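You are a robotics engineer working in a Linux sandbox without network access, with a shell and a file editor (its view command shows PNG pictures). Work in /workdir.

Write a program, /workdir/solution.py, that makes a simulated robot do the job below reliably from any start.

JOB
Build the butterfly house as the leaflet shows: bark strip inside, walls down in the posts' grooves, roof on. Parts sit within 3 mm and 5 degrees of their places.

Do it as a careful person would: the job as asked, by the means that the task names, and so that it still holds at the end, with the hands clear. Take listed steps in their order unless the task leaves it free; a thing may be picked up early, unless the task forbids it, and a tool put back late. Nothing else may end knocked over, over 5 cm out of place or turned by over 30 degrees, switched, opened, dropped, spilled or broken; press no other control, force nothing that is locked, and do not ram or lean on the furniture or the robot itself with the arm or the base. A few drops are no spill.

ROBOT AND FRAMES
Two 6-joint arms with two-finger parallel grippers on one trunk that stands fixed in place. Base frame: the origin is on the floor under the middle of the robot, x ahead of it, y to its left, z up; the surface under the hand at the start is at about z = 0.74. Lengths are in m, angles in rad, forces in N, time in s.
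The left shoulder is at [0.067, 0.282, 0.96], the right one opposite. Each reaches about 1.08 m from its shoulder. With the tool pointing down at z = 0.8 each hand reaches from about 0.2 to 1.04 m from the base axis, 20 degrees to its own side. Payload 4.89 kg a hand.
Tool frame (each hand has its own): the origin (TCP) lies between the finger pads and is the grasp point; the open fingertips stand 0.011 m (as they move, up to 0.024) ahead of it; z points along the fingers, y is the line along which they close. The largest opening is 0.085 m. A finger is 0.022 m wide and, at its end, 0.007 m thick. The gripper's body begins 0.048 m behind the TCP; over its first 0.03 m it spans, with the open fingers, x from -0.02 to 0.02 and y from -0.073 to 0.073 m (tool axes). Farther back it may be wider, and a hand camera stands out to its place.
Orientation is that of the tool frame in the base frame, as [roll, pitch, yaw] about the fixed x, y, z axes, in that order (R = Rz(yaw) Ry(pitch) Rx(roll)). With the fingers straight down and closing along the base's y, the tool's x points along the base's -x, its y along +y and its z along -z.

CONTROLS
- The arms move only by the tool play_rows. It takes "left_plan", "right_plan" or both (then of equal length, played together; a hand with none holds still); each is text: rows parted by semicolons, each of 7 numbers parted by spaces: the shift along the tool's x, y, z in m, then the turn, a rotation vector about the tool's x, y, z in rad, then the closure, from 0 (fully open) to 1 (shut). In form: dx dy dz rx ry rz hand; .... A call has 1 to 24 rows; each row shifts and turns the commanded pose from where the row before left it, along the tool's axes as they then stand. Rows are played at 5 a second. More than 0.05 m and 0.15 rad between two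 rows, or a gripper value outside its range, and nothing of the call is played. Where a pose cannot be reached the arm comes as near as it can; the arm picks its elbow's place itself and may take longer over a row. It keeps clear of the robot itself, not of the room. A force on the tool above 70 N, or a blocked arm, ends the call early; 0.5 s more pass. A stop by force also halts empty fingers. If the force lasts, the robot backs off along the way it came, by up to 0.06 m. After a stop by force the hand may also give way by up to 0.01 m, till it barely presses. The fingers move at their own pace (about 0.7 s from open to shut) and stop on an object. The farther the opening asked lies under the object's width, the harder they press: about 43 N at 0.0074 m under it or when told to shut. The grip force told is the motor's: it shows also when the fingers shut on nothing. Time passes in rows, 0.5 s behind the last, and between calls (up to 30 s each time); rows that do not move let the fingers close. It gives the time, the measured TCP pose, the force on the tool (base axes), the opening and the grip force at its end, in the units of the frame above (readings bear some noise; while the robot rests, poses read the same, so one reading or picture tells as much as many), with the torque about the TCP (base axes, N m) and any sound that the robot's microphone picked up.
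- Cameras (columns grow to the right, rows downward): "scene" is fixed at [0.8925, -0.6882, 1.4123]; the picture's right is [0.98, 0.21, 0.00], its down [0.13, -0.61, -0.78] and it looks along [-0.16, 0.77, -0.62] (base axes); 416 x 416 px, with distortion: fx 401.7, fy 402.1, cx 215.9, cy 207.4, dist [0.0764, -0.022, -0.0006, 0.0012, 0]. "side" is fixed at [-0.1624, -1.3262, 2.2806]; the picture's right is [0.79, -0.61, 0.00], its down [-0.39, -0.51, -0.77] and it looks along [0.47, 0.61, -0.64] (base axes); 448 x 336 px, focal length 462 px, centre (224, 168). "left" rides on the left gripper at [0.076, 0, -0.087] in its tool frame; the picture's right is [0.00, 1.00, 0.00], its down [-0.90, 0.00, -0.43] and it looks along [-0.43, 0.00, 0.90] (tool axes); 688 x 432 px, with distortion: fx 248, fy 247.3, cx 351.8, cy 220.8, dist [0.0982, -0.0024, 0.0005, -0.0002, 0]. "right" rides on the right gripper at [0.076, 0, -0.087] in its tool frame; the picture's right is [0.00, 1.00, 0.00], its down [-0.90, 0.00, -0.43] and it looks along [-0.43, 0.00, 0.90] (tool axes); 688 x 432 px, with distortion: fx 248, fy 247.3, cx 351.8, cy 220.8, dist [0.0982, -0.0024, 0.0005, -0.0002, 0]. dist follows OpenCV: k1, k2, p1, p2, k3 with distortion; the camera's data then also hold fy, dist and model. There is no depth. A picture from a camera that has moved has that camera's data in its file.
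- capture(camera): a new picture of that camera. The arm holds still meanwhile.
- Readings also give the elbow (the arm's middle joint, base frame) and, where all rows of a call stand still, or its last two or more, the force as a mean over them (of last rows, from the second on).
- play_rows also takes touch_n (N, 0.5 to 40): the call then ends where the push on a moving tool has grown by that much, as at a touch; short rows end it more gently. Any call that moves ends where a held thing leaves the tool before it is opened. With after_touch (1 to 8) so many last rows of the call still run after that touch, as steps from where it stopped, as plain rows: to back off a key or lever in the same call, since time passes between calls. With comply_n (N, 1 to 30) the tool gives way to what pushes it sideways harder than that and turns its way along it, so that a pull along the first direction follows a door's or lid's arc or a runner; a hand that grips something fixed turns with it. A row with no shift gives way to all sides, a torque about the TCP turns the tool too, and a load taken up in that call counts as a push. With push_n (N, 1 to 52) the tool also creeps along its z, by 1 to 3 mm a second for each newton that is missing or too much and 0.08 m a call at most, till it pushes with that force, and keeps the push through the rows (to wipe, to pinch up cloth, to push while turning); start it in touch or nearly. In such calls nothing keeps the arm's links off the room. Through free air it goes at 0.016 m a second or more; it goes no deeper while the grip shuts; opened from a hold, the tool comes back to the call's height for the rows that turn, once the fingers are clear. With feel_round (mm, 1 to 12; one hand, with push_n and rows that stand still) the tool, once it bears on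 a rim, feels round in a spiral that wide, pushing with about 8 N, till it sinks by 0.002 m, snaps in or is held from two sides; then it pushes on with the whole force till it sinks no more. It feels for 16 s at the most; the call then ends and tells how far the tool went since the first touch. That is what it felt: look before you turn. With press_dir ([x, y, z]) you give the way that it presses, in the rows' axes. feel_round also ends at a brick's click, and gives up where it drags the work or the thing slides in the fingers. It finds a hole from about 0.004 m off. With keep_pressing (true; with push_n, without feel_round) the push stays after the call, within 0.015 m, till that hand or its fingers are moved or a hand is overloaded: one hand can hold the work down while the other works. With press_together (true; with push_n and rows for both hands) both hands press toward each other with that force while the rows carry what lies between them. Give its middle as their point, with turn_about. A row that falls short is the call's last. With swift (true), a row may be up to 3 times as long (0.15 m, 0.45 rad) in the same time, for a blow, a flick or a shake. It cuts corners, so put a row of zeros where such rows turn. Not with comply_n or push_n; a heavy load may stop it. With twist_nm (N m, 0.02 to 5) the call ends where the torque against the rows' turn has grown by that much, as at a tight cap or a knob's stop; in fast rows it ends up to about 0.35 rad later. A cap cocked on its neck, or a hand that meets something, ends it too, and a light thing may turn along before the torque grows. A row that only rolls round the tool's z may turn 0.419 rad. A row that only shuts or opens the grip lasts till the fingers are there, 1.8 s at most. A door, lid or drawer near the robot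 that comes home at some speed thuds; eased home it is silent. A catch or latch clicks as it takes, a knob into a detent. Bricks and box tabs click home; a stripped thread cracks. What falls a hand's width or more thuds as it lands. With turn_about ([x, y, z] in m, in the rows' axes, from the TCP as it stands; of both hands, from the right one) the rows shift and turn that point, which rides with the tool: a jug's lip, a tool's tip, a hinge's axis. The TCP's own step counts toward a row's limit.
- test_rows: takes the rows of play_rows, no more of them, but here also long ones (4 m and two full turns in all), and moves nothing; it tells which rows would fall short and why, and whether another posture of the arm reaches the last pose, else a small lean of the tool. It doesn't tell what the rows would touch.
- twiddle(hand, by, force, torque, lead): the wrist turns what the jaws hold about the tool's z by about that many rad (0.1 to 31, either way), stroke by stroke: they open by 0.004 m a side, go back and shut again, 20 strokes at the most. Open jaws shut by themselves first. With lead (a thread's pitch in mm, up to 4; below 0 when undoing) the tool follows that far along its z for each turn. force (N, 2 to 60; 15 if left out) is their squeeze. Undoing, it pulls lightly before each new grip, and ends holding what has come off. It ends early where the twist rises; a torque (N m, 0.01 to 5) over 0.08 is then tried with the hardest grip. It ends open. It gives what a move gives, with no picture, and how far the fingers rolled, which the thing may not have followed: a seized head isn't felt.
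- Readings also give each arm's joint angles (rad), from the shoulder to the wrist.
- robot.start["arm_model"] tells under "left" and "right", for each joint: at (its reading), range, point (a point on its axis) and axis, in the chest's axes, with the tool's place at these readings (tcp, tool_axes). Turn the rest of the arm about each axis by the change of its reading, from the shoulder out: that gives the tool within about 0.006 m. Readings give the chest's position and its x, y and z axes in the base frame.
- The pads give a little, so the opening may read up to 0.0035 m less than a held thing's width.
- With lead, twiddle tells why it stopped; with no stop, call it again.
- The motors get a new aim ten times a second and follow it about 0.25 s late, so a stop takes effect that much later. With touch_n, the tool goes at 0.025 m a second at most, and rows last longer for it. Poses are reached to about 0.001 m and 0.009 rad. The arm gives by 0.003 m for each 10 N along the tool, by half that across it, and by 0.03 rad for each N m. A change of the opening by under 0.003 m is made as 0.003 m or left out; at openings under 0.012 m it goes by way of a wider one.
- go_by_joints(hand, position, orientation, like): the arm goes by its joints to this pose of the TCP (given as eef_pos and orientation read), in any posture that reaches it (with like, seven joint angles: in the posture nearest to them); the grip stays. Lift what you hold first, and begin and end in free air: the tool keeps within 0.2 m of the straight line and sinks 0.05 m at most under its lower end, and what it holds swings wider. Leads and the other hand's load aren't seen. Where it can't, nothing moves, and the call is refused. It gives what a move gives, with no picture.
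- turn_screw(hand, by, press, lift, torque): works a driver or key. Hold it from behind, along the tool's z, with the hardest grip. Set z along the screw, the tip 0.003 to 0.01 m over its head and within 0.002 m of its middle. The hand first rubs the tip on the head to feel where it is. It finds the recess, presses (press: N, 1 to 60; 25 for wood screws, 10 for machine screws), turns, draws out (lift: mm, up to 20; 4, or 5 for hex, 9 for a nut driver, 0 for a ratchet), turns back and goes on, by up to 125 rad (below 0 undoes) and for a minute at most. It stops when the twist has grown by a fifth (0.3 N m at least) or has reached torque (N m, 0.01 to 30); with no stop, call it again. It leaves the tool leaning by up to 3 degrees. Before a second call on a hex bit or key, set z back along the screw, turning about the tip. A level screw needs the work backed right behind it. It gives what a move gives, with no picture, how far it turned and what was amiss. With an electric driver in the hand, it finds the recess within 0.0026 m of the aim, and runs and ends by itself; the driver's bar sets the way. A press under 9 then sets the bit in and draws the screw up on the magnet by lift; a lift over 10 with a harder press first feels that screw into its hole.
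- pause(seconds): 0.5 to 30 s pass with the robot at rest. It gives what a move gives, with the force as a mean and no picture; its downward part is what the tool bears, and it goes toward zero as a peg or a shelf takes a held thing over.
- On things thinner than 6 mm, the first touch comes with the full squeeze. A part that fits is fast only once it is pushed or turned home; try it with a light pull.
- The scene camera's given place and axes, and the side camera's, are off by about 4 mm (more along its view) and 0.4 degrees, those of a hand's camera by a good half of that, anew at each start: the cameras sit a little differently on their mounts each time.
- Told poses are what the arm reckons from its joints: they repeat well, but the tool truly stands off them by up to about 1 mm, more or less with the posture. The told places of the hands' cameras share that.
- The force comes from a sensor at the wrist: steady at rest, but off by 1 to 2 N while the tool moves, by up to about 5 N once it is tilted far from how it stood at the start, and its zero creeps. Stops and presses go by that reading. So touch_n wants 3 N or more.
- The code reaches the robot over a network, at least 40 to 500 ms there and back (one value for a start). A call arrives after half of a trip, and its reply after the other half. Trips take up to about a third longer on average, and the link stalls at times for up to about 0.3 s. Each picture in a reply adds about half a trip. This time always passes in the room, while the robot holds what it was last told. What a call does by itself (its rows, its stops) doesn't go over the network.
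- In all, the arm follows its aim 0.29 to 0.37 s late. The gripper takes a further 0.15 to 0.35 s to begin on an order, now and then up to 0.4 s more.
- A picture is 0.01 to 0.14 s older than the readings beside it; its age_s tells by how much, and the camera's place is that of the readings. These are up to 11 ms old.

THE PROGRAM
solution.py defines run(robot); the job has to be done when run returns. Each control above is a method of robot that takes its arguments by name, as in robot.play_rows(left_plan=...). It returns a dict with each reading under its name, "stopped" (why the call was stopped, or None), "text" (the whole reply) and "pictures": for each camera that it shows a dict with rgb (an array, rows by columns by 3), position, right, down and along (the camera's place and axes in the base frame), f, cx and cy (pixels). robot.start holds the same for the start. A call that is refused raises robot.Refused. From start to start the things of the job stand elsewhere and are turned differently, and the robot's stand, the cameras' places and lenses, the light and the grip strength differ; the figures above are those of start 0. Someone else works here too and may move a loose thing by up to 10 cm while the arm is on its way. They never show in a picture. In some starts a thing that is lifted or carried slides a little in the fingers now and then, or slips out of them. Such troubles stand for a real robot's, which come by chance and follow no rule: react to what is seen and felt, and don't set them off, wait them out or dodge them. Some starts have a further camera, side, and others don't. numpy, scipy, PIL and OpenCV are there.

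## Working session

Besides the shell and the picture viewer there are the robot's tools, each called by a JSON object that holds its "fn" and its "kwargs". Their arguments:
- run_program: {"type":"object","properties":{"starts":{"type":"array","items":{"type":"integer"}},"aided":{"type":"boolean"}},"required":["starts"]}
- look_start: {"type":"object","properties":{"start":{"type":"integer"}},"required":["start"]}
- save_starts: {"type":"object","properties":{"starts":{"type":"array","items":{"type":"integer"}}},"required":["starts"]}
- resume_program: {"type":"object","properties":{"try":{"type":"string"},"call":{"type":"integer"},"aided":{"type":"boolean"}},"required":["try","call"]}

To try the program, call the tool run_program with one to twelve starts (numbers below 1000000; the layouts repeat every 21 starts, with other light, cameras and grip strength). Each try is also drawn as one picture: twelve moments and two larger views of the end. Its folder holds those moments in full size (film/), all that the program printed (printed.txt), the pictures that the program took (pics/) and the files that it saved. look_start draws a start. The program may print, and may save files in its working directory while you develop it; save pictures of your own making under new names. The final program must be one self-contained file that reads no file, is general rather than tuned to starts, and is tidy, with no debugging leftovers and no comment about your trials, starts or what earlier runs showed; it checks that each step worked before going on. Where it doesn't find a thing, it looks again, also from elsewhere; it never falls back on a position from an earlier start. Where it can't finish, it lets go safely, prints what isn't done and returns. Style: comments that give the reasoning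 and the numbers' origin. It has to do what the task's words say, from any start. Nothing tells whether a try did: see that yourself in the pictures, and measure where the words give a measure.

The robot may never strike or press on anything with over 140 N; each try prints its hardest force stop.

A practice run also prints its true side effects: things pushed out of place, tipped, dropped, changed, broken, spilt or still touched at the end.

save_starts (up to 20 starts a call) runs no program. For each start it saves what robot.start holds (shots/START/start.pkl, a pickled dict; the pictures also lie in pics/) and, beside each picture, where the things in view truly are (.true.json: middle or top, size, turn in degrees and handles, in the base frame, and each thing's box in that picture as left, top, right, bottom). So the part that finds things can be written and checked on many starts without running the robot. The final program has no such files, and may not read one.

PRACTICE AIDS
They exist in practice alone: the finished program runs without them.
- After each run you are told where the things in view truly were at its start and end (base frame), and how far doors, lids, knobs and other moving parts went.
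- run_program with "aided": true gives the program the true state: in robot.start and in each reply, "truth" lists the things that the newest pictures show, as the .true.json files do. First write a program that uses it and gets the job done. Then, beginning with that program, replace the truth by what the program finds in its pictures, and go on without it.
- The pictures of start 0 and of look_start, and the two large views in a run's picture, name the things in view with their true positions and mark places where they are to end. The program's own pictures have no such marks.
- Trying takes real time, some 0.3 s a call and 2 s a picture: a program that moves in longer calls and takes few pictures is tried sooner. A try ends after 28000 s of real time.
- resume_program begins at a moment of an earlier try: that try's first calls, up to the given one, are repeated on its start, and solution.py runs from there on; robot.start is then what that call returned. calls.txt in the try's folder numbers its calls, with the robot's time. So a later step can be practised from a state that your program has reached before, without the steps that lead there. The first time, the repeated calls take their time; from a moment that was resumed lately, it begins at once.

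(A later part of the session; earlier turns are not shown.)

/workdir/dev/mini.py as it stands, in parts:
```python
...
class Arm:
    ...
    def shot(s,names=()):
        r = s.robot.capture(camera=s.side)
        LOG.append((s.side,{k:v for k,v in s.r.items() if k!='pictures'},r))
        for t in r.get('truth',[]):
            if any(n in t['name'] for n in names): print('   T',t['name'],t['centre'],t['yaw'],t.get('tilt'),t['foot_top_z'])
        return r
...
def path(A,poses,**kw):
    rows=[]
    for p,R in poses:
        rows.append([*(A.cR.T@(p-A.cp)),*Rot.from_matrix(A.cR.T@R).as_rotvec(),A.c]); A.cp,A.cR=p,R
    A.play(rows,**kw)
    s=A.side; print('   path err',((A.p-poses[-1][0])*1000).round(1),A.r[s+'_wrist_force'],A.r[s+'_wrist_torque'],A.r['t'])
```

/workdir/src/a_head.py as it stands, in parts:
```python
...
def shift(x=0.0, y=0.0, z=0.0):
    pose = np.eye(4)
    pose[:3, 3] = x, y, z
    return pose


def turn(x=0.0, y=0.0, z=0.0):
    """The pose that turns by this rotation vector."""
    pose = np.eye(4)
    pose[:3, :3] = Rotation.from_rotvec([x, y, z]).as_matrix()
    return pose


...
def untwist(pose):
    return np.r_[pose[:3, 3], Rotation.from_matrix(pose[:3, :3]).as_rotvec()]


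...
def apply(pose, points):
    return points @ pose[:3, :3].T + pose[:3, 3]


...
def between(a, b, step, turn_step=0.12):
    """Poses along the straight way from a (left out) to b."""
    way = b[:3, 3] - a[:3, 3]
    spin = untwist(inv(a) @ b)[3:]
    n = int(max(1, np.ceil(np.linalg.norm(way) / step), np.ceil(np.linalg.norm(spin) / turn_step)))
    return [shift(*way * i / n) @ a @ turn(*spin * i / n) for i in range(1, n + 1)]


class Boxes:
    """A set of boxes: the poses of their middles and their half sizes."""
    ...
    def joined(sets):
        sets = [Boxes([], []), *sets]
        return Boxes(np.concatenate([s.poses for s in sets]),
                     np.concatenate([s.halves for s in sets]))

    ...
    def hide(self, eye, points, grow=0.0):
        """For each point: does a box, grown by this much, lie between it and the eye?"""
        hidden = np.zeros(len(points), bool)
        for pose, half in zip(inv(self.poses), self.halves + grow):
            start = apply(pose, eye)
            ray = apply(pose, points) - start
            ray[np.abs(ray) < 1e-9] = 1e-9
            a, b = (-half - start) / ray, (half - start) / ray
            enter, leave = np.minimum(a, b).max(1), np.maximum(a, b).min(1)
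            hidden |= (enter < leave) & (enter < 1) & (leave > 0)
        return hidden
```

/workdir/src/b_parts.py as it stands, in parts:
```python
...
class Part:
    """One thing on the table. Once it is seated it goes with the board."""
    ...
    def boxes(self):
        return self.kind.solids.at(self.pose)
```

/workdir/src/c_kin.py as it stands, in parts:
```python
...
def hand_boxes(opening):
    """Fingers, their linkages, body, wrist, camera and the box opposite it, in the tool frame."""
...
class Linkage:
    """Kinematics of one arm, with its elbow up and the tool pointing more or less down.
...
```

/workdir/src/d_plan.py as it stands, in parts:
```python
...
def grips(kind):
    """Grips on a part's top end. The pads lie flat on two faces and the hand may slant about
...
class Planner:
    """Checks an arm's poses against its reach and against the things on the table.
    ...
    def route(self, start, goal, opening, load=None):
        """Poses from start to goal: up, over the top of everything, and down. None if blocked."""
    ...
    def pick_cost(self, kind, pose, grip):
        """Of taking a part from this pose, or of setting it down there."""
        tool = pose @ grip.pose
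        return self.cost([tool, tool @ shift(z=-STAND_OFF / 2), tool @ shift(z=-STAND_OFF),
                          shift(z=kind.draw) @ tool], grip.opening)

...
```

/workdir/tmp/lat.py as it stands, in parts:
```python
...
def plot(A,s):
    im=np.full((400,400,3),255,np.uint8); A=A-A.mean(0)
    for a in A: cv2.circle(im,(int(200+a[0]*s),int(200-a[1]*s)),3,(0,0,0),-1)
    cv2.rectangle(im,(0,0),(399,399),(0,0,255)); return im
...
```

```bash
cd /workdir/src; cat > f_arm.py <<'E'

# ----------------------------------------------------------------------------- driving an arm

GUARD_N = 12  # near things a move ends at this push: well over the sensor's drift of 1 to 5 N


class Arm:
    """One arm with its gripper and camera.

    Rows move the commanded pose, which is never told. The arm follows it to about half a
    millimetre and a quarter of a degree, so self.aim estimates it with a Kalman filter
    from the readings of all free moves since the last stop.
    """

    READING_SPREAD = np.diag(np.repeat([0.35 * MM, 0.17 * DEG], 3) ** 2)
    DRIFT_SPREAD = np.diag(np.repeat([0.15 * MM, 0.04 * DEG], 3) ** 2)

    def __init__(self, robot, side):
        self.robot, self.side = robot, side
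        self.linkage = Linkage(np.add(robot.start['chest position'], robot.start['arm_model'][side]['point'][0]))
        self.mount = np.eye(4)  # the camera's true pose in its told frame
        self._read(robot.start)
        self._restart_aim()
        self.order = 0.0 if self.squeezing else self.opening  # the opening asked for

    def _read(self, reply):
        self.pose = shift(*reply[self.side + '_eef_pos'])
        self.pose[:3, :3] = Rotation.from_euler('xyz', reply[self.side + '_orientation']).as_matrix()
        self.force = np.array(reply[self.side + '_wrist_force'])
        self.opening = reply[self.side + '_opening']
        self.squeezing = reply[self.side + '_grasp_force'] > 5

    def _restart_aim(self):
        self.aim, self.aim_spread = self.pose, self.READING_SPREAD * 4

    def _update_aim(self, aim, free):
        # An error in the aim's turn becomes an error of place as the tool travels.
        carry = np.eye(6)
        carry[:3, 3:] = np.cross(np.eye(3), aim[:3, 3] - self.aim[:3, 3]).T
        self.aim, self.aim_spread = aim, carry @ self.aim_spread @ carry.T + self.DRIFT_SPREAD
        if free:
            gain = self.aim_spread @ inv(self.aim_spread + self.READING_SPREAD)
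            error = gain @ np.r_[self.pose[:3, 3] - aim[:3, 3], untwist(self.pose @ inv(aim))[3:]]
            self.aim = turn(*error[3:]) @ aim
            self.aim[:3, 3] = aim[:3, 3] + error[:3]
            self.aim_spread = (np.eye(6) - gain) @ self.aim_spread

    def follow(self, poses, touch=None, free=True):
        """Go through these poses, a row each. False if a touch or anything else stopped it.

        free says that the tool ends clear of everything, so that the reading tells the aim.
        """
        closure = float(np.clip(1 - self.order / 0.085, 0, 1))
        poses = [*poses, poses[-1]]  # a still row lets the arm catch up before it is read
        for first in range(0, len(poses), 24):
            chain = [self.aim, *poses[first:first + 24]]
            rows = '; '.join(' '.join('%.6f' % v for v in (*untwist(inv(a) @ b), closure))
                             for a, b in zip(chain, chain[1:]))
            options = {'touch_n': touch} if touch else {}
            reply = self.robot.play_rows(**{self.side + '_plan': rows}, **options)
            self._read(reply)
            if reply['stopped']:
                self._restart_aim()
                return False
            self._update_aim(chain[-1], free and first + 24 >= len(poses))
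        return True

    def line(self, goal, touch=None, free=True):
        return self.follow(between(self.aim, goal, 0.02), touch, free)

    def glide(self, poses):
        """Follow a finely spaced route in rows of up to 35 mm and 0.12 rad."""
        kept = [self.aim]
        for pose, after in zip(poses, poses[1:]):
            step = untwist(inv(kept[-1]) @ after)
            if np.linalg.norm(step[:3]) > 0.035 or np.linalg.norm(step[3:]) > 0.12:
                kept.append(pose)
        kept.append(poses[-1])
        return self.follow([pose for a, b in zip(kept, kept[1:]) for pose in between(a, b, 0.045, 0.14)])

    def set_jaws(self, opening):
        self.order = opening
        self.follow([self.aim], free=False)

    def picture(self):
        return Picture(self.robot.capture(camera=self.side)['pictures'][self.side], self)

E
cat > ../dev/rec.py <<'E'

# ---- development recorder
import pickle as _pickle, time as _time
class _Rec:
    def __init__(s, robot):
        s._r = robot; s.start = robot.start; s.Refused = robot.Refused; s.log = [('start', {}, robot.start)]; s.truth = robot.start.get('truth')
    def __getattr__(s, name):
        f = getattr(s._r, name)
        def call(**kw):
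            r = f(**kw); s.log.append((name, kw, r))
            if 'truth' in r and name == 'capture': s.truth = r['truth']
            return r
        return call
_run = run
REC = None
def run(robot):
    global REC
    REC = _Rec(robot); t0 = _time.process_time()
    try: _run(REC)
    finally:
        print('calls', len(REC.log), 'pictures', sum(n == 'capture' for n, _, _ in REC.log), 'cpu %.0f' % (_time.process_time() - t0))
        _pickle.dump(REC.log, open('log.pkl', 'wb'))
E
cat > ../dev/collect.py <<'E'
class Picture:
    def __init__(s,*a): pass
def run(robot):
    A={s:Arm(robot,s) for s in('left','right')}
    def go(a,T,things=()):
        r=Planner(a.linkage,things).route(a.aim,T,a.opening); assert r is not None; assert a.glide(r)
        print(a.side,'err',(1000*(a.pose[:3,3]-T[:3,3])).round(1),(untwist(a.pose@inv(T))[3:]/DEG).round(2))
    def park(a,things=()):
        s=1 if a.side=='left' else -1
        go(a,shift(0.45,0.55*s,1.08)@turn(z=0.3*s)@HAND_DOWN,things)
    TR={}
    def note():
        for t in REC.truth: TR[(t['name'],tuple(t['centre']))]=t
    note(); park(A['right'])
    for side,s in(('left',1),('right',-1)):
        a=A[side]
        for x,y,z,yaw,sl in((0.72,0.45,1.10,0,12),(0.75,0.08,1.10,0,12),(0.80,0.22,1.02,100,0),(0.80,0.22,1.02,-10,0),(0.80,0.22,1.02,-120,0)):
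            go(a,shift(x,y*s,z)@turn(z=yaw*s*DEG)@turn(y=-sl*DEG)@HAND_DOWN); a.picture(); note()
        park(a)
    P=[]
    for t in TR.values():
        n=t['name']; k={'bark strip':BARK,'cedar floor board':BOARD,'grooved post':POST,'post holder':POST_HOLDER,'wall holder':WALL_HOLDER,'red roof':ROOF}.get(n, WALL if 'panel' in n else None)
        if k is not None: P.append(Part(n,k,n.split()[0],shift(t['centre'][0],t['centre'][1],t['foot_top_z'][0])@turn(z=t['yaw']*DEG)))
    for side,kinds in(('left',(BARK,POST,ROOF)),('right',(WALL,))):
        a=A[side]
        for p in P:
            if p.kind in kinds:
                pl=Planner(a.linkage,[t for t in P if t is not p])
                c,g=min(((g.cost+pl.pick_cost(p.kind,p.pose,g),g) for g in grips(p.kind)),key=lambda x:x[0])
                if np.isfinite(c):
                    go(a,p.pose@g.pose@shift(z=-STAND_OFF),P); print('look',p.name,len(REC.log)); a.picture()
        park(a,P)
E
cd ..; cat src/{a_head,b_parts,c_kin,d_plan,f_arm}.py dev/collect.py dev/rec.py > solution.py
```

```text
(no output)
```

{"fn": "run_program", "kwargs": {"starts": [5,11], "aided": true}}

```text
start 5: the program ran to its end; ended at 116 s after 53 calls; force stops 0; side effects: none; picture: runs/013_start5/film.png
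truly, at the start (base frame, m): cedar floor board middle [0.802, 0.038, 0.75], turned -162.0 degrees; grooved post middle [0.899, 0.489, 0.822], turned 98.0 degrees; grooved post middle [0.907, 0.435, 0.822], turned -172.0 degrees; grooved post middle [0.914, 0.38, 0.822], turned 98.0 degrees; grooved post middle [0.922, 0.326, 0.822], turned 8.0 degrees; bark strip middle [1.026, 0.338, 0.792], turned 122.0 degrees; yellow wall panel middle [0.781, -0.175, 0.807], turned -93.0 degrees; green wall panel middle [0.775, -0.295, 0.807], turned -93.0 degrees; green wall panel middle [0.891, -0.181, 0.807], turned -93.0 degrees; blue wall panel middle [0.885, -0.301, 0.807], turned -93.0 degrees; red roof middle [0.752, 0.297, 0.778], turned 69.0 degrees; wall holder middle [0.833, -0.238, 0.755], turned -93.0 degrees
truly, at the end (base frame, m): cedar floor board middle [0.802, 0.038, 0.75], turned -162.0 degrees; grooved post middle [0.899, 0.489, 0.822], turned 98.0 degrees; grooved post middle [0.907, 0.435, 0.822], turned -172.0 degrees; grooved post middle [0.914, 0.38, 0.822], turned 98.0 degrees; grooved post middle [0.922, 0.326, 0.822], turned 8.0 degrees; bark strip middle [1.026, 0.338, 0.792], turned 122.0 degrees; yellow wall panel middle [0.781, -0.175, 0.807], turned -93.0 degrees; green wall panel middle [0.775, -0.295, 0.807], turned -93.0 degrees; green wall panel middle [0.891, -0.181, 0.807], turned -93.0 degrees; blue wall panel middle [0.885, -0.301, 0.807], turned -93.0 degrees; red roof middle [0.752, 0.297, 0.778], turned 69.0 degrees
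right err [ 0.4 -0.2  0. ] [ 0.05 -0.14  0.31]
left err [ 0.  -0.1 -0.3] [ 0.09  0.25 -0.19]
left err [0.5 0.4 0.9] [-0.02 -0.32 -0.1 ]
left err [-0.7  0.9  0.4] [-0.17 -0.05  0.19]
left err [-0.5  0.7  0.4] [-0.09  0.02 -0.12]
left err [-0.4  0.8 -0.1] [0.2  0.12 0.28]
left err [-0.7 -0.3 -0.2] [ 0.08 -0.15 -0.08]
right err [ 0.1  0.4 -0.7] [-0.09  0.2  -0.22]
right err [ 0.8 -0.4  0. ] [-0.09  0.08 -0.22]
right err [0.3 0.  0.3] [0.   0.02 0.21]
right err [0.3 0.1 0.6] [ 0.07  0.13 -0.23]
right err [0.2 0.  0.6] [-0.01  0.02 -0.28]
right err [-0.5  0.4 -0.1] [-0.09  0.03 -0.21]
left err [ 0.2  1.2 -0.3] [0.14 0.33 0.09]
look grooved post 29
left err [-0.3  0.8  0.6] [-0.13  0.    0.2 ]
look grooved post 32
left err [ 0.3 -0.2 -0.6] [-0.13  0.    0.2 ]
look grooved post 34
left err [-0.2 -0.1  0.5] [-0.13  0.    0.2 ]
look grooved post 36
left err [ 0.4  0.1 -0.4] [-0.12  0.18 -0.05]
look bark strip 38
left err [-0.3  0.2  0.1] [ 0.24  0.12 -0.16]
look red roof 41
left err [ 0.1 -0.5 -0.9] [-0.12  0.08  0.21]
right err [0.  0.1 0.1] [-0.    0.2  -0.02]
look yellow wall panel 44
right err [ 0.5 -1.   0.6] [ 0.11  0.19 -0.02]
look green wall panel 46
right err [ 0.7 -0.5  0. ] [-0.11 -0.08 -0.01]
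look green wall panel 49
right err [-0.7  0.1 -0.1] [ 0.09 -0.2   0.09]
look blue wall panel 52
right err [-0.3 -0.3  0.4] [-0.05  0.14  0.31]
calls 54 pictures 20 cpu 1

start 11: the program ran to its end; ended at 124 s after 53 calls; force stops 0; side effects: none; picture: runs/013_start11/film.png
truly, at the start (base frame, m): cedar floor board middle [0.904, -0.127, 0.75], turned 78.0 degrees; grooved post middle [0.914, 0.252, 0.822], turned 86.0 degrees; grooved post middle [0.91, 0.198, 0.822], turned 176.0 degrees; grooved post middle [0.906, 0.143, 0.822], turned 86.0 degrees; grooved post middle [0.903, 0.088, 0.822], turned -4.0 degrees; bark strip middle [0.998, 0.0, 0.792], turned -46.0 degrees; yellow wall panel middle [0.748, -0.331, 0.807], turned -82.0 degrees; green wall panel middle [0.765, -0.45, 0.807], turned -82.0 degrees; green wall panel middle [0.857, -0.316, 0.807], turned -82.0 degrees; blue wall panel middle [0.874, -0.435, 0.807], turned -82.0 degrees; red roof middle [0.724, 0.127, 0.778], turned -163.0 degrees; post holder middle [0.906, 0.138, 0.755], turned -94.0 degrees; wall holder middle [0.811, -0.383, 0.755], turned -82.0 degrees
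truly, at the end (base frame, m): cedar floor board middle [0.904, -0.127, 0.75], turned 78.0 degrees; grooved post middle [0.914, 0.252, 0.822], turned 86.0 degrees; grooved post middle [0.91, 0.198, 0.822], turned 176.0 degrees; grooved post middle [0.906, 0.143, 0.822], turned 86.0 degrees; grooved post middle [0.903, 0.088, 0.822], turned -4.0 degrees; bark strip middle [0.998, 0.0, 0.792], turned -46.0 degrees; yellow wall panel middle [0.748, -0.331, 0.807], turned -82.0 degrees; green wall panel middle [0.765, -0.45, 0.807], turned -82.0 degrees; green wall panel middle [0.857, -0.316, 0.807], turned -82.0 degrees; blue wall panel middle [0.874, -0.435, 0.807], turned -82.0 degrees; red roof middle [0.724, 0.127, 0.778], turned -163.0 degrees
right err [ 0.   0.2 -0.6] [-0.21  0.01  0.02]
left err [-0.1  0.4  0.3] [-0.2   0.2  -0.13]
left err [ 0.1 -0.3 -0.5] [ 0.02 -0.03  0.04]
left err [0.  0.3 0.2] [ 0.17 -0.3   0.07]
left err [-0.1  0.3  0. ] [ 0.05 -0.24 -0.12]
left err [0.  0.4 0.2] [-0.08  0.09 -0.01]
left err [ 0.1  0.2 -0.1] [-0.12  0.26  0.21]
right err [-0.2  0.2  0.2] [ 0.09  0.2  -0.02]
right err [-0.1 -0.1  0.5] [ 0.03  0.25 -0.03]
right err [ 0.7 -0.5  0. ] [-0.04 -0.2   0.1 ]
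right err [ 0.4 -0.6  0.1] [ 0.24 -0.19  0.  ]
right err [ 0.  -0.2  0.2] [0.19 0.01 0.01]
right err [-0.3  0.2 -0.2] [-0.23 -0.05 -0.15]
left err [-0.4  0.6 -0.7] [ 0.11  0.03 -0.01]
look grooved post 29
left err [0.3 0.1 0.3] [ 0.11  0.08 -0.02]
look grooved post 31
left err [0.  0.  0.2] [ 0.1  -0.31 -0.  ]
look grooved post 33
left err [-0.2  0.2  0.5] [ 0.09 -0.09  0.05]
look grooved post 35
left err [ 1.   0.1 -0.1] [-0.24  0.07  0.13]
look bark strip 38
left err [0.2 0.6 0.9] [ 0.06  0.09 -0.12]
look red roof 42
left err [-0.3 -0.1  0.8] [-0.16 -0.17  0.21]
right err [ 0.4 -1.1 -0.2] [-0.12 -0.05  0.1 ]
look yellow wall panel 46
right err [ 0.2 -0.5 -0.1] [-0.01 -0.03  0.1 ]
look green wall panel 48
right err [-0.1  0.2  0.4] [-0.12 -0.05  0.1 ]
look green wall panel 50
right err [-0.4 -0.6 -0.2] [-0.01 -0.03  0.1 ]
look blue wall panel 52
right err [ 0.2  0.5 -0.3] [-0.02  0.01 -0.03]
calls 54 pictures 20 cpu 1
```

```bash
cd /workdir; cat > dev/mont.py <<'E'
import sys,cv2,numpy as np,glob
def mont(ims,cols,scale=1.0,out='tmp/a.png'):
    ims=[cv2.resize(i,None,fx=scale,fy=scale,interpolation=cv2.INTER_AREA if scale<1 else cv2.INTER_CUBIC) for i in ims]
    h=max(i.shape[0] for i in ims); w=max(i.shape[1] for i in ims)
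    ims=[cv2.copyMakeBorder(i,0,h-i.shape[0],0,w-i.shape[1],cv2.BORDER_CONSTANT) for i in ims]
    while len(ims)%cols: ims.append(ims[0]*0)
    cv2.imwrite(out,np.vstack([np.hstack(ims[i:i+cols]) for i in range(0,len(ims),cols)]))
if __name__=='__main__':
    mont([cv2.imread(f) for f in sys.argv[3:]],int(sys.argv[1]),float(sys.argv[2]))
E
python dev/mont.py 4 0.56 runs/013_start11/pics/*.png
```

```text
(no output)
```

View /workdir/tmp/a.png

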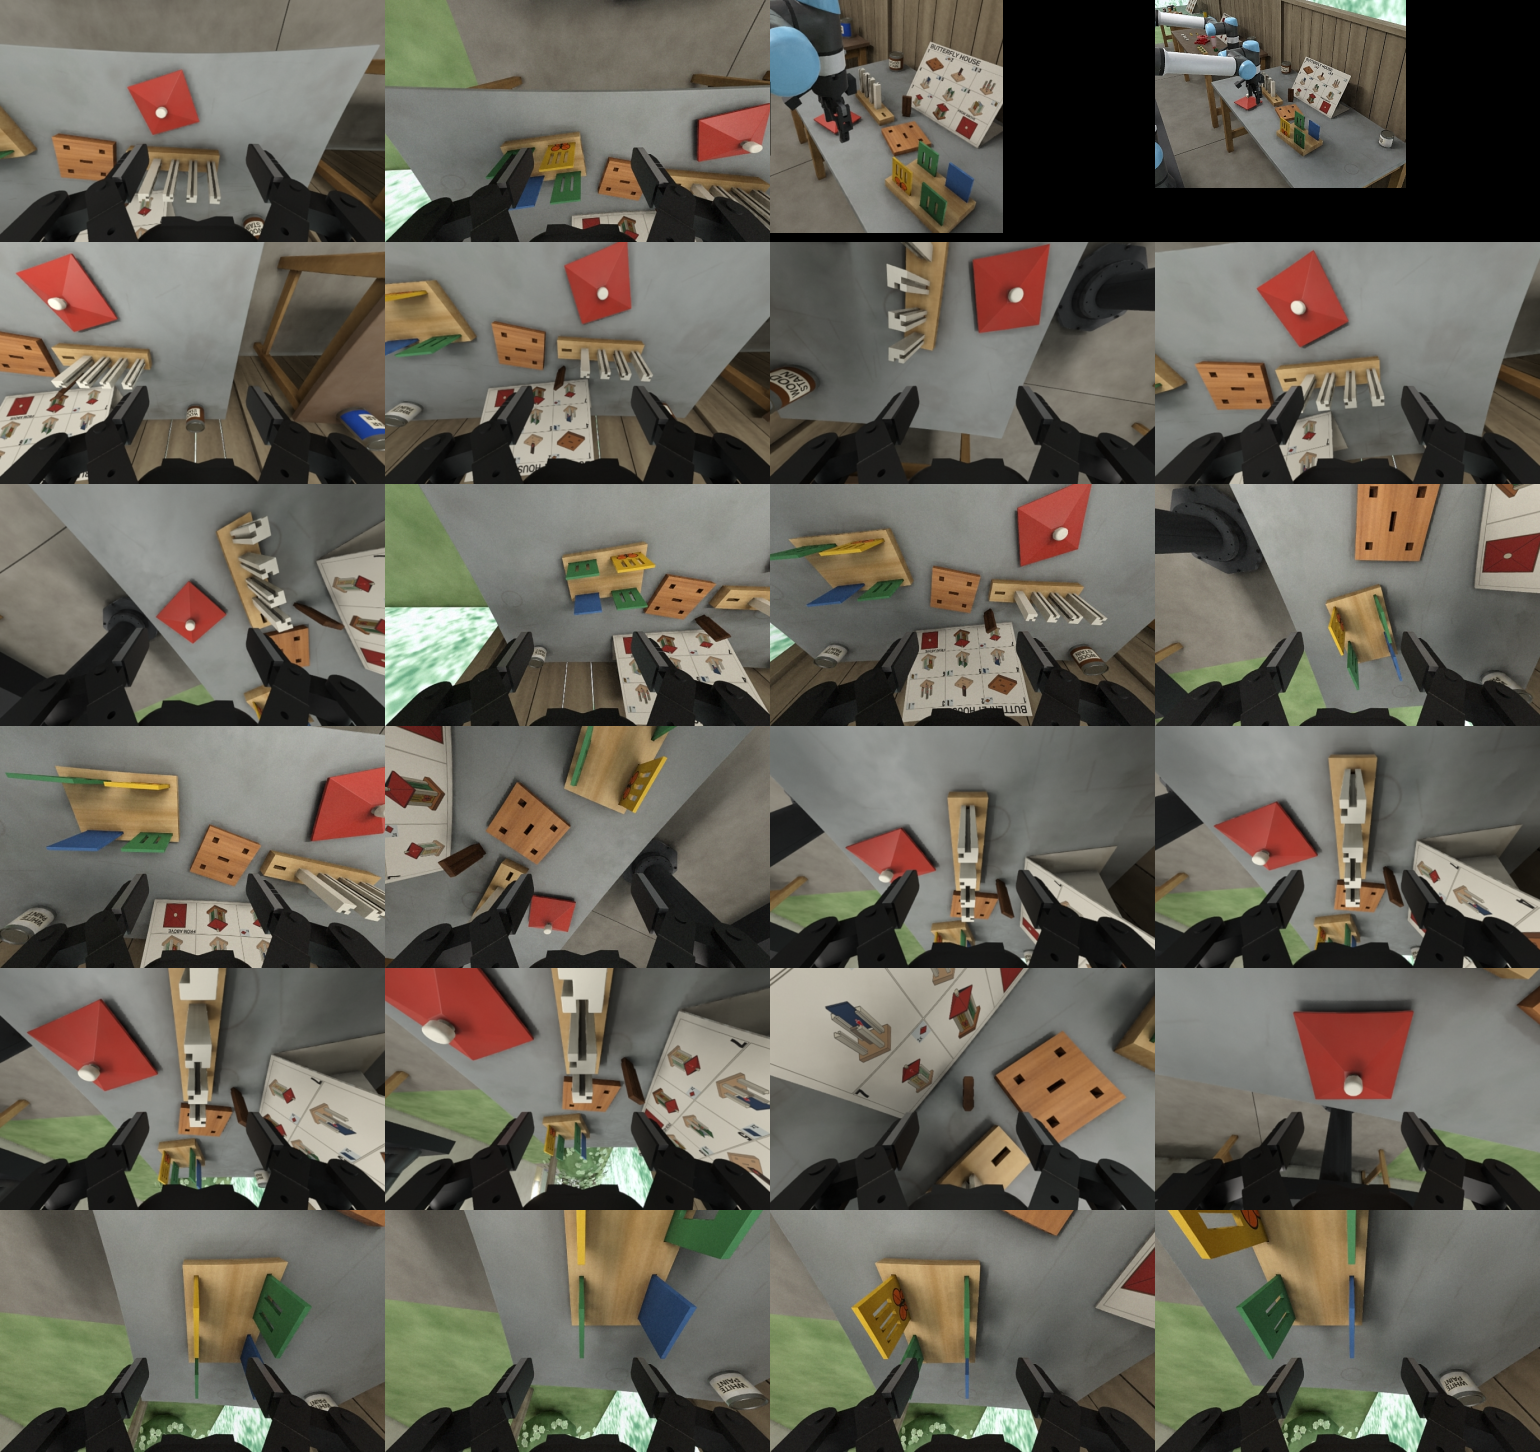

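```bash
cd /workdir; sed -i "/print(a.side,'err'/d; s/print('look',p.name,len(REC.log)); //" dev/collect.py; cat src/{a_head,b_parts,c_kin,d_plan,f_arm}.py dev/collect.py dev/rec.py > solution.py
```

```text
(no output)
```

{"fn": "run_program", "kwargs": {"starts": [13,16,18,19,27,35], "aided": true}}

```text
start 13: the program ran to its end; ended at 110 s after 51 calls; force stops 0; side effects: none; picture: runs/014_start13/film.png
truly, at the start (base frame, m): cedar floor board middle [0.754, 0.062, 0.75], turned 129.0 degrees; grooved post middle [0.918, 0.355, 0.822], turned 108.0 degrees; grooved post middle [0.935, 0.303, 0.822], turned -162.0 degrees; grooved post middle [0.952, 0.251, 0.822], turned 108.0 degrees; grooved post middle [0.969, 0.198, 0.822], turned 18.0 degrees; bark strip middle [0.856, 0.521, 0.792], turned -23.0 degrees; yellow wall panel middle [0.858, -0.181, 0.807], turned -118.0 degrees; green wall panel middle [0.802, -0.287, 0.807], turned -118.0 degrees; green wall panel middle [0.955, -0.233, 0.807], turned -118.0 degrees; blue wall panel middle [0.899, -0.338, 0.807], turned -118.0 degrees; red roof middle [0.714, 0.305, 0.778], turned -86.0 degrees; wall holder middle [0.878, -0.26, 0.755], turned -118.0 degrees
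truly, at the end (base frame, m): cedar floor board middle [0.754, 0.062, 0.75], turned 129.0 degrees; grooved post middle [0.918, 0.355, 0.822], turned 108.0 degrees; grooved post middle [0.935, 0.303, 0.822], turned -162.0 degrees; grooved post middle [0.952, 0.251, 0.822], turned 108.0 degrees; grooved post middle [0.969, 0.198, 0.822], turned 18.0 degrees; bark strip middle [0.856, 0.521, 0.792], turned -23.0 degrees; yellow wall panel middle [0.858, -0.181, 0.807], turned -118.0 degrees; green wall panel middle [0.802, -0.287, 0.807], turned -118.0 degrees; green wall panel middle [0.955, -0.233, 0.807], turned -118.0 degrees; blue wall panel middle [0.899, -0.338, 0.807], turned -118.0 degrees; red roof middle [0.714, 0.305, 0.778], turned -86.0 degrees
calls 52 pictures 20 cpu 1

start 16: the program ran to its end; ended at 110 s after 51 calls; force stops 0; side effects: none; picture: runs/014_start16/film.png
truly, at the start (base frame, m): cedar floor board middle [0.821, -0.049, 0.75], turned 156.0 degrees; grooved post middle [0.916, 0.34, 0.822], turned 90.0 degrees; grooved post middle [0.916, 0.285, 0.822], turned 180.0 degrees; grooved post middle [0.916, 0.23, 0.822], turned 90.0 degrees; grooved post middle [0.916, 0.175, 0.822], turned 0.0 degrees; bark strip middle [0.991, 0.169, 0.792], turned 14.0 degrees; yellow wall panel middle [0.805, -0.336, 0.807], turned -59.0 degrees; green wall panel middle [0.868, -0.439, 0.807], turned -59.0 degrees; green wall panel middle [0.899, -0.279, 0.807], turned -59.0 degrees; blue wall panel middle [0.962, -0.382, 0.807], turned -59.0 degrees; red roof middle [0.745, 0.213, 0.778], turned -153.0 degrees; wall holder middle [0.884, -0.359, 0.755], turned -59.0 degrees
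truly, at the end (base frame, m): cedar floor board middle [0.821, -0.049, 0.75], turned 156.0 degrees; grooved post middle [0.916, 0.34, 0.822], turned 90.0 degrees; grooved post middle [0.916, 0.285, 0.822], turned 180.0 degrees; grooved post middle [0.916, 0.23, 0.822], turned 90.0 degrees; grooved post middle [0.916, 0.175, 0.822], turned 0.0 degrees; bark strip middle [0.991, 0.169, 0.792], turned 14.0 degrees; yellow wall panel middle [0.805, -0.336, 0.807], turned -59.0 degrees; green wall panel middle [0.868, -0.439, 0.807], turned -59.0 degrees; green wall panel middle [0.899, -0.279, 0.807], turned -59.0 degrees; blue wall panel middle [0.962, -0.382, 0.807], turned -59.0 degrees; red roof middle [0.745, 0.213, 0.778], turned -153.0 degrees
calls 52 pictures 20 cpu 1

start 18: the program ran to its end; ended at 109 s after 48 calls; force stops 0; side effects: none; picture: runs/014_start18/film.png
truly, at the start (base frame, m): cedar floor board middle [0.747, -0.178, 0.75], turned -176.0 degrees; grooved post middle [0.898, 0.265, 0.822], turned 80.0 degrees; grooved post middle [0.888, 0.211, 0.822], turned 170.0 degrees; grooved post middle [0.879, 0.156, 0.822], turned 80.0 degrees; grooved post middle [0.87, 0.102, 0.822], turned -10.0 degrees; bark strip middle [0.689, 0.026, 0.792], turned 155.0 degrees; yellow wall panel middle [0.896, -0.23, 0.807], turned -84.0 degrees; green wall panel middle [0.907, -0.35, 0.807], turned -84.0 degrees; green wall panel middle [1.005, -0.22, 0.807], turned -84.0 degrees; blue wall panel middle [1.017, -0.339, 0.807], turned -84.0 degrees; red roof middle [0.706, 0.13, 0.778], turned 178.0 degrees; post holder middle [0.878, 0.151, 0.755], turned -100.0 degrees
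truly, at the end (base frame, m): cedar floor board middle [0.747, -0.178, 0.75], turned -176.0 degrees; grooved post middle [0.898, 0.265, 0.822], turned 80.0 degrees; grooved post middle [0.888, 0.211, 0.822], turned 170.0 degrees; grooved post middle [0.879, 0.156, 0.822], turned 80.0 degrees; grooved post middle [0.87, 0.102, 0.822], turned -10.0 degrees; bark strip middle [0.689, 0.026, 0.792], turned 155.0 degrees; yellow wall panel middle [0.896, -0.23, 0.807], turned -84.0 degrees; green wall panel middle [0.907, -0.35, 0.807], turned -84.0 degrees; green wall panel middle [1.005, -0.22, 0.807], turned -84.0 degrees; blue wall panel middle [1.017, -0.339, 0.807], turned -84.0 degrees; red roof middle [0.706, 0.13, 0.778], turned 178.0 degrees
calls 49 pictures 18 cpu 1

start 19: the program ran to its end; ended at 111 s after 51 calls; force stops 0; side effects: none; picture: runs/014_start19/film.png
truly, at the start (base frame, m): cedar floor board middle [0.715, -0.013, 0.75], turned -84.0 degrees; grooved post middle [0.969, 0.307, 0.822], turned 75.0 degrees; grooved post middle [0.955, 0.254, 0.822], turned 165.0 degrees; grooved post middle [0.941, 0.201, 0.822], turned 75.0 degrees; grooved post middle [0.927, 0.148, 0.822], turned -15.0 degrees; bark strip middle [0.681, 0.106, 0.792], turned 18.0 degrees; yellow wall panel middle [0.691, -0.246, 0.807], turned -67.0 degrees; green wall panel middle [0.738, -0.356, 0.807], turned -67.0 degrees; green wall panel middle [0.792, -0.202, 0.807], turned -67.0 degrees; blue wall panel middle [0.84, -0.313, 0.807], turned -67.0 degrees; red roof middle [0.763, 0.267, 0.778], turned -178.0 degrees; wall holder middle [0.765, -0.279, 0.755], turned -67.0 degrees; post holder middle [0.94, 0.196, 0.755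], turned -105.0 degrees
truly, at the end (base frame, m): cedar floor board middle [0.715, -0.013, 0.75], turned -84.0 degrees; grooved post middle [0.969, 0.307, 0.822], turned 75.0 degrees; grooved post middle [0.955, 0.254, 0.822], turned 165.0 degrees; grooved post middle [0.941, 0.201, 0.822], turned 75.0 degrees; grooved post middle [0.927, 0.148, 0.822], turned -15.0 degrees; bark strip middle [0.681, 0.106, 0.792], turned 18.0 degrees; yellow wall panel middle [0.691, -0.246, 0.807], turned -67.0 degrees; green wall panel middle [0.738, -0.356, 0.807], turned -67.0 degrees; green wall panel middle [0.792, -0.202, 0.807], turned -67.0 degrees; blue wall panel middle [0.84, -0.313, 0.807], turned -67.0 degrees; red roof middle [0.763, 0.267, 0.778], turned -178.0 degrees
calls 52 pictures 20 cpu 1

start 27: the program ran to its end; ended at 119 s after 52 calls; force stops 0; side effects: none; picture: runs/014_start27/film.png
truly, at the start (base frame, m): cedar floor board middle [0.869, -0.091, 0.75], turned 87.0 degrees; grooved post middle [0.89, 0.298, 0.822], turned 95.0 degrees; grooved post middle [0.895, 0.243, 0.822], turned -175.0 degrees; grooved post middle [0.9, 0.188, 0.822], turned 95.0 degrees; grooved post middle [0.905, 0.133, 0.822], turned 5.0 degrees; bark strip middle [0.986, 0.07, 0.792], turned 33.0 degrees; yellow wall panel middle [0.815, -0.25, 0.807], turned -93.0 degrees; green wall panel middle [0.809, -0.37, 0.807], turned -93.0 degrees; green wall panel middle [0.925, -0.255, 0.807], turned -93.0 degrees; blue wall panel middle [0.919, -0.375, 0.807], turned -93.0 degrees; red roof middle [0.739, 0.133, 0.778], turned 29.0 degrees; wall holder middle [0.867, -0.312, 0.755], turned -93.0 degrees; post holder middle [0.9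, 0.183, 0.755], turned -85.0 degrees
truly, at the end (base frame, m): cedar floor board middle [0.869, -0.091, 0.75], turned 87.0 degrees; grooved post middle [0.89, 0.298, 0.822], turned 95.0 degrees; grooved post middle [0.895, 0.243, 0.822], turned -175.0 degrees; grooved post middle [0.9, 0.188, 0.822], turned 95.0 degrees; grooved post middle [0.905, 0.133, 0.822], turned 5.0 degrees; bark strip middle [0.986, 0.07, 0.792], turned 33.0 degrees; yellow wall panel middle [0.815, -0.25, 0.807], turned -93.0 degrees; green wall panel middle [0.809, -0.37, 0.807], turned -93.0 degrees; green wall panel middle [0.925, -0.255, 0.807], turned -93.0 degrees; blue wall panel middle [0.919, -0.375, 0.807], turned -93.0 degrees; red roof middle [0.739, 0.133, 0.778], turned 29.0 degrees
calls 53 pictures 20 cpu 1

start 35: the program ran to its end; ended at 139 s after 53 calls; force stops 0; side effects: none; picture: runs/014_start35/film.png
truly, at the start (base frame, m): cedar floor board middle [0.871, 0.016, 0.75], turned -13.0 degrees; grooved post middle [0.93, 0.402, 0.822], turned 99.0 degrees; grooved post middle [0.938, 0.348, 0.822], turned -171.0 degrees; grooved post middle [0.947, 0.294, 0.822], turned 99.0 degrees; grooved post middle [0.955, 0.239, 0.822], turned 9.0 degrees; bark strip middle [0.676, 0.08, 0.792], turned 84.0 degrees; yellow wall panel middle [0.81, -0.174, 0.807], turned -100.0 degrees; green wall panel middle [0.789, -0.292, 0.807], turned -100.0 degrees; green wall panel middle [0.918, -0.193, 0.807], turned -100.0 degrees; blue wall panel middle [0.898, -0.311, 0.807], turned -100.0 degrees; red roof middle [0.778, 0.348, 0.778], turned -93.0 degrees; wall holder middle [0.854, -0.243, 0.755], turned -100.0 degrees
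truly, at the end (base frame, m): cedar floor board middle [0.871, 0.016, 0.75], turned -13.0 degrees; grooved post middle [0.93, 0.402, 0.822], turned 99.0 degrees; grooved post middle [0.938, 0.348, 0.822], turned -171.0 degrees; grooved post middle [0.947, 0.294, 0.822], turned 99.0 degrees; grooved post middle [0.955, 0.239, 0.822], turned 9.0 degrees; bark strip middle [0.676, 0.08, 0.792], turned 84.0 degrees; yellow wall panel middle [0.81, -0.174, 0.807], turned -100.0 degrees; green wall panel middle [0.789, -0.292, 0.807], turned -100.0 degrees; green wall panel middle [0.918, -0.193, 0.807], turned -100.0 degrees; blue wall panel middle [0.898, -0.311, 0.807], turned -100.0 degrees; red roof middle [0.778, 0.348, 0.778], turned -93.0 degrees
calls 54 pictures 20 cpu 1
```

```bash
cd /workdir; cat > src/e_vision.py <<'E'

# ----------------------------------------------------------------------------- pictures

def sample(image, pixels):
    """The image's values at these places (column, row), between pixels too."""
    flat = np.reshape(pixels, (-1, 2)).astype(np.float32)
    rows = np.resize(flat, (len(flat) // 512 + 1, 512, 2))
    values = cv2.remap(image, rows, None, cv2.INTER_LINEAR, borderMode=cv2.BORDER_REPLICATE)
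    return values.reshape(-1, *image.shape[2:])[:len(flat)].reshape(pixels.shape[:-1] + image.shape[2:])


class Picture:
    """A picture of a hand camera, with the hand as it stood."""

    def __init__(self, shot, arm):
        self.arm, self.tool = arm, arm.pose
        self.hand = hand_boxes(arm.opening).at(arm.pose)
        u, _, v = np.linalg.svd(np.column_stack([shot['right'], shot['down'], shot['along']]))
        self.told = shift(*shot['position'])
        self.told[:3, :3] = u @ v
        self.focal = np.array([shot['f'], shot.get('fy', shot['f'])])
        self.centre = np.array([shot['cx'], shot['cy']]) - 0.5
        self.distortion = shot.get('dist', np.zeros(5))
        rgb = shot['rgb'].astype(np.float32)
        self.size = np.array(rgb.shape[1::-1])
        self.rgb = rgb / self._table_colour(rgb)

    @property
    def camera(self):
        return self.told @ self.arm.mount

    def project(self, points, camera=None):
        """Pixels of base-frame points; what is behind or far beside the camera lands outside."""
        local = apply(inv(self.camera if camera is None else camera), points)
        x, y = np.moveaxis(np.clip(local[..., :2] / np.maximum(local[..., 2:], 1e-4), -2.5, 2.5), -1, 0)
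        k1, k2, p1, p2, k3 = self.distortion
        r2 = x * x + y * y
        radial = 1 + r2 * (k1 + r2 * (k2 + r2 * k3))
        return np.stack([x * radial + 2 * p1 * x * y + p2 * (r2 + 2 * x * x),
                         y * radial + 2 * p2 * x * y + p1 * (r2 + 2 * y * y)], -1) * self.focal + self.centre

    def shows(self, points):
        """Which points are in the picture and not behind the hand."""
        pixels = self.project(points)
        shown = ((pixels > 4) & (pixels < self.size - 5)).all(1)
        shown[shown] = ~self.hand.hide(self.camera[:3, 3], points[shown])
        return shown

    def _table_colour(self, rgb):
        """The table is grey, so its colour takes out the light's strength and cast."""
        points = np.mgrid[0.62:1.1:0.01, -0.7:0.7:0.01, TABLE_Z:1:1].reshape(3, -1).T
        colours = sample(rgb, self.project(points[self.shows(points)])) + 1
        grey = colours[(colours.max(1) < 1.35 * colours.min(1)) & (colours.min(1) > 40)]
        return np.median(grey if len(grey) > 20 else rgb.reshape(-1, 3), 0)

E
cat > dev/data.py <<'E'
import sys,glob,pickle,os; sys.path.insert(0,'dev')
from mont import mont
exec(''.join(open(f).read() for f in sorted(glob.glob('src/[a-z]_*.py'))))
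KINDS={'bark strip':(BARK,'bark'),'cedar floor board':(BOARD,'orange'),'grooved post':(POST,'white'),'post holder':(POST_HOLDER,'tan'),'wall holder':(WALL_HOLDER,'tan'),'red roof':(ROOF,'red')}
def part_of(t):
    n=t['name']
    if 'panel' in n: k,c=WALL,n.split()[0]
    elif n in KINDS: k,c=KINDS[n]
    else: return None
    return Part(n,k,c,shift(t['centre'][0],t['centre'][1],t['foot_top_z'][0])@turn(z=t['yaw']*DEG))
class FakeRobot:
    def __init__(s,start): s.start=start
def load(run):
    L=pickle.load(open(run+'/log.pkl','rb')); R=FakeRobot(L[0][2]); A={s:Arm(R,s) for s in('left','right')}; pics=[]; TR={}
    for i,(name,kw,r) in enumerate(L):
        for t in r.get('truth',[]): TR[(t['name'],tuple(t['centre']))]=t
        if name=='capture':
            p=Picture(r['pictures'][kw['camera']],A[kw['camera']]); p.raw=r['pictures'][kw['camera']]['rgb']; p.truth=[q for q in map(part_of,r.get('truth',[])) if q]; p.rawtruth=r.get('truth',[]); p.call=i; pics.append(p)
        elif 'left_eef_pos' in r:
            for a in A.values(): a._read(r)
    return A,pics,[p for p in map(part_of,TR.values()) if p]
RUNS=sorted(glob.glob('runs/01[34]_*'))
np.set_printoptions(suppress=True,precision=2,linewidth=170)
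E
cat > tmp/t.py <<'E'
exec(open('dev/data.py').read())
import matplotlib; matplotlib.use('Agg'); import matplotlib.pyplot as plt
S={}
for run in RUNS:
    A,pics,P=load(run)
    print(run,np.array([p._table_colour(p.raw.astype(np.float32)) for p in pics])[[0,2,5,7,10,-1]].round().astype(int).tolist())
    for p in pics:
        for q in P:
            b=q.kind.solids; i=1 if q.kind is ROOF else 0
            pts=apply(q.pose@b.poses[i],np.random.uniform(-1,1,(30,3))*np.maximum(b.halves[i]-0.006,0))
            ok=p.shows(pts)&~Boxes.joined([t.boxes() for t in P if t is not q]).hide(p.camera[:3,3],pts,0.005)
            if ok.any(): S.setdefault(q.colour,[]).append(sample(cv2.GaussianBlur(p.rgb,(0,0),0.8),p.project(pts[ok])))
        pts=np.c_[np.random.uniform(0.66,0.97,40),np.random.uniform(-0.5,0.5,40),np.full(40,0.74)]
        ok=p.shows(pts)&~Boxes.joined([t.boxes() for t in P]).hide(p.camera[:3,3],pts,0.005)
        if ok.any(): S.setdefault('grey',[]).append(sample(cv2.GaussianBlur(p.rgb,(0,0),0.8),p.project(pts[ok])))
f,ax=plt.subplots(1,2,figsize=(15,7))
for c,v in S.items():
    v=np.log(np.concatenate(v)+0.08); a=v[:,0]-v[:,1]; b=v[:,1]-v[:,2]; l=v.mean(1)
    print(c,[np.percentile(x,[5,50,95]) for x in (a,b,l)])
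    col={'bark':'saddlebrown','white':'magenta'}.get(c,c)
    ax[0].plot(a,b,'.',ms=1.5,color=col); ax[1].plot(a+b,l,'.',ms=1.5,color=col)
plt.tight_layout(); plt.savefig('tmp/a.png',dpi=80)
E
python tmp/t.py
```

```text
Traceback (most recent call last):
  File "/workdir/tmp/t.py", line 2, in <module>
    import matplotlib; matplotlib.use('Agg'); import matplotlib.pyplot as plt
    ^^^^^^^^^^^^^^^^^
ModuleNotFoundError: No module named 'matplotlib'
```

```bash
cd /workdir; python - <<'E'
s=open('tmp/t.py').read()
s=s.replace("import matplotlib; matplotlib.use('Agg'); import matplotlib.pyplot as plt\n","")
s=s[:s.index('f,ax=')]+'''
im=np.full((600,1400,3),255,np.uint8)
for k in np.arange(-1,2.1,0.25):
    cv2.line(im,(int(250+300*k),0),(int(250+300*k),600),(220,220,220) if k else (0,0,0)); cv2.line(im,(0,int(450-300*k)),(700,int(450-300*k)),(220,220,220) if k else (0,0,0))
for c,v in S.items():
    v=np.log(np.concatenate(v)+0.08); a=v[:,0]-v[:,1]; b=v[:,1]-v[:,2]; l=v.mean(1)
    print(c,[np.percentile(x,[5,50,95]) for x in (a,b,l)])
    col=dict(bark=(20,60,100),white=(255,0,255),grey=(120,120,120),red=(0,0,255),green=(0,160,0),blue=(255,0,0),yellow=(0,220,220),orange=(0,128,255),tan=(200,200,0))[c]
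    for x,y,z in zip(a,b,l):
        cv2.circle(im,(int(250+300*x),int(450-300*y)),0,col); cv2.circle(im,(int(1000+200*(x+y)),int(200-200*z)),0,col)
cv2.imwrite('tmp/a.png',im)
'''
open('tmp/t.py','w').write(s)
E
python tmp/t.py
```

```text
runs/013_start11 [[116, 99, 81], [92, 85, 79], [124, 130, 108], [120, 118, 96], [109, 107, 97], [107, 109, 90]]
runs/013_start5 [[116, 109, 87], [116, 110, 95], [126, 126, 89], [120, 120, 82], [113, 108, 94], [102, 99, 72]]
runs/014_start13 [[111, 94, 67], [111, 99, 78], [131, 140, 100], [114, 111, 85], [101, 91, 73], [113, 107, 92]]
runs/014_start16 [[139, 108, 80], [127, 110, 93], [139, 139, 117], [152, 150, 130], [146, 131, 110], [127, 124, 99]]
runs/014_start18 [[114, 95, 71], [108, 98, 85], [152, 163, 125], [138, 139, 102], [113, 103, 88], [128, 133, 104]]
runs/014_start19 [[113, 101, 87], [116, 109, 102], [103, 113, 88], [114, 115, 101], [118, 119, 115], [113, 116, 100]]
runs/014_start27 [[106, 95, 77], [120, 114, 106], [126, 128, 106], [125, 119, 95], [105, 103, 97], [112, 107, 93]]
runs/014_start35 [[120, 118, 103], [111, 112, 105], [112, 125, 105], [104, 114, 98], [110, 111, 100], [109, 113, 109]]
```

View /workdir/tmp/a.png

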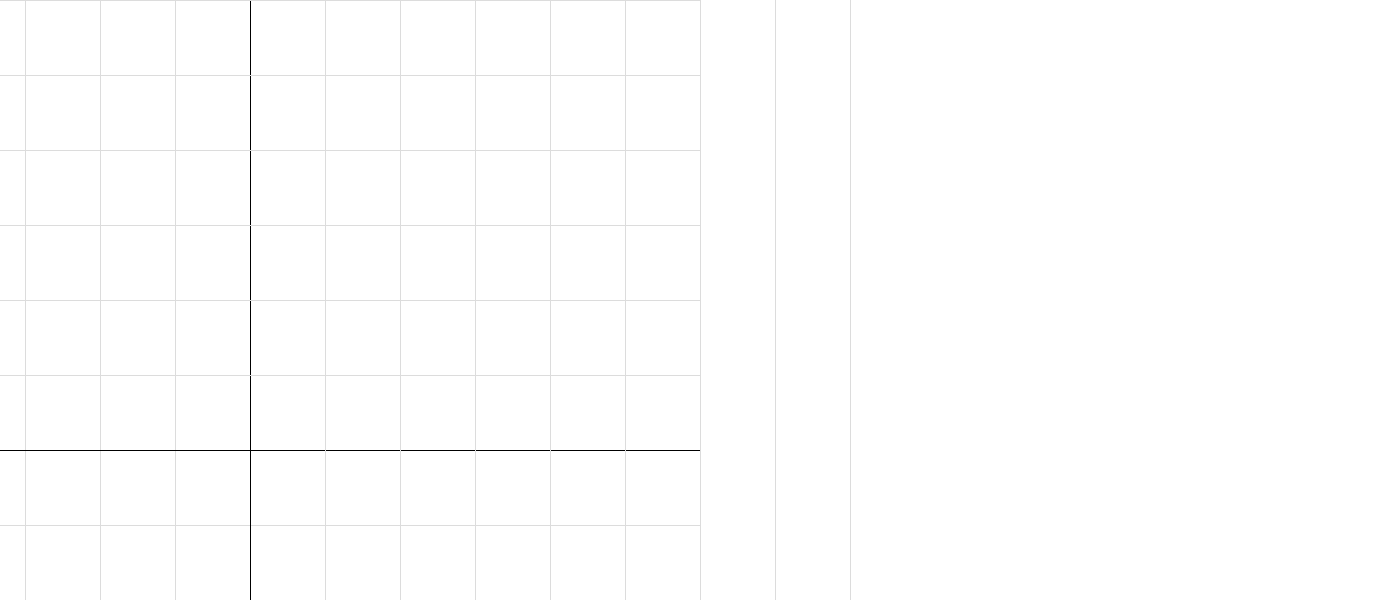

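```bash
cd /workdir; sed -i 's/(enter < leave) & (enter < 1) & (leave > 0)/(0 < enter) \& (enter < leave) \& (enter < 1)/' src/a_head.py; python tmp/t.py
```

```text
runs/013_start11 [[137, 139, 133], [122, 124, 119], [123, 125, 119], [125, 127, 122], [131, 132, 127], [108, 110, 105]]
runs/013_start5 [[126, 128, 118], [146, 148, 137], [146, 140, 120], [140, 134, 114], [139, 141, 132], [116, 112, 95]]
runs/014_start13 [[123, 119, 107], [136, 131, 118], [147, 144, 131], [130, 128, 117], [121, 117, 105], [144, 138, 125]]
runs/014_start16 [[164, 150, 131], [169, 154, 136], [129, 130, 124], [161, 163, 156], [171, 157, 138], [130, 132, 126]]
runs/014_start18 [[134, 130, 114], [142, 138, 123], [159, 162, 144], [148, 152, 137], [143, 139, 124], [135, 140, 126]]
runs/014_start19 [[130, 133, 134], [141, 145, 146], [110, 113, 112], [122, 127, 125], [126, 128, 129], [116, 120, 119]]
runs/014_start27 [[122, 125, 121], [157, 160, 155], [129, 125, 117], [131, 130, 123], [127, 131, 126], [125, 121, 113]]
runs/014_start35 [[132, 139, 138], [137, 146, 144], [127, 134, 135], [121, 128, 128], [131, 139, 137], [133, 139, 140]]
orange [array([0.3 , 0.34, 0.42]), array([0.29, 0.38, 0.46]), array([-0.77, -0.01,  0.13])]
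white [array([0.03, 0.05, 0.1 ]), array([0.04, 0.08, 0.16]), array([-0.73,  0.06,  0.42])]
bark [array([0.3 , 0.35, 0.42]), array([0.25, 0.32, 0.39]), array([-1.52, -1.2 , -0.6 ])]
red [array([0.31, 0.87, 0.99]), array([0.05, 0.12, 0.18]), array([-0.57, -0.34,  0.06])]
tan [array([0.16, 0.19, 0.24]), array([0.28, 0.34, 0.42]), array([-0.43,  0.02,  0.26])]
grey [array([-0.01, -0.  ,  0.02]), array([-0.02, -0.  ,  0.02]), array([-0.23,  0.11,  0.25])]
yellow [array([0.19, 0.24, 0.64]), array([0.63, 1.05, 1.32]), array([-0.82, -0.27,  0.17])]
green [array([-0.54, -0.46, -0.23]), array([0.29, 0.41, 0.47]), array([-0.88, -0.47, -0.1 ])]
blue [array([-0.39, -0.34, -0.23]), array([-0.42, -0.38, -0.3 ]), array([-0.73, -0.38, -0.02])]
```

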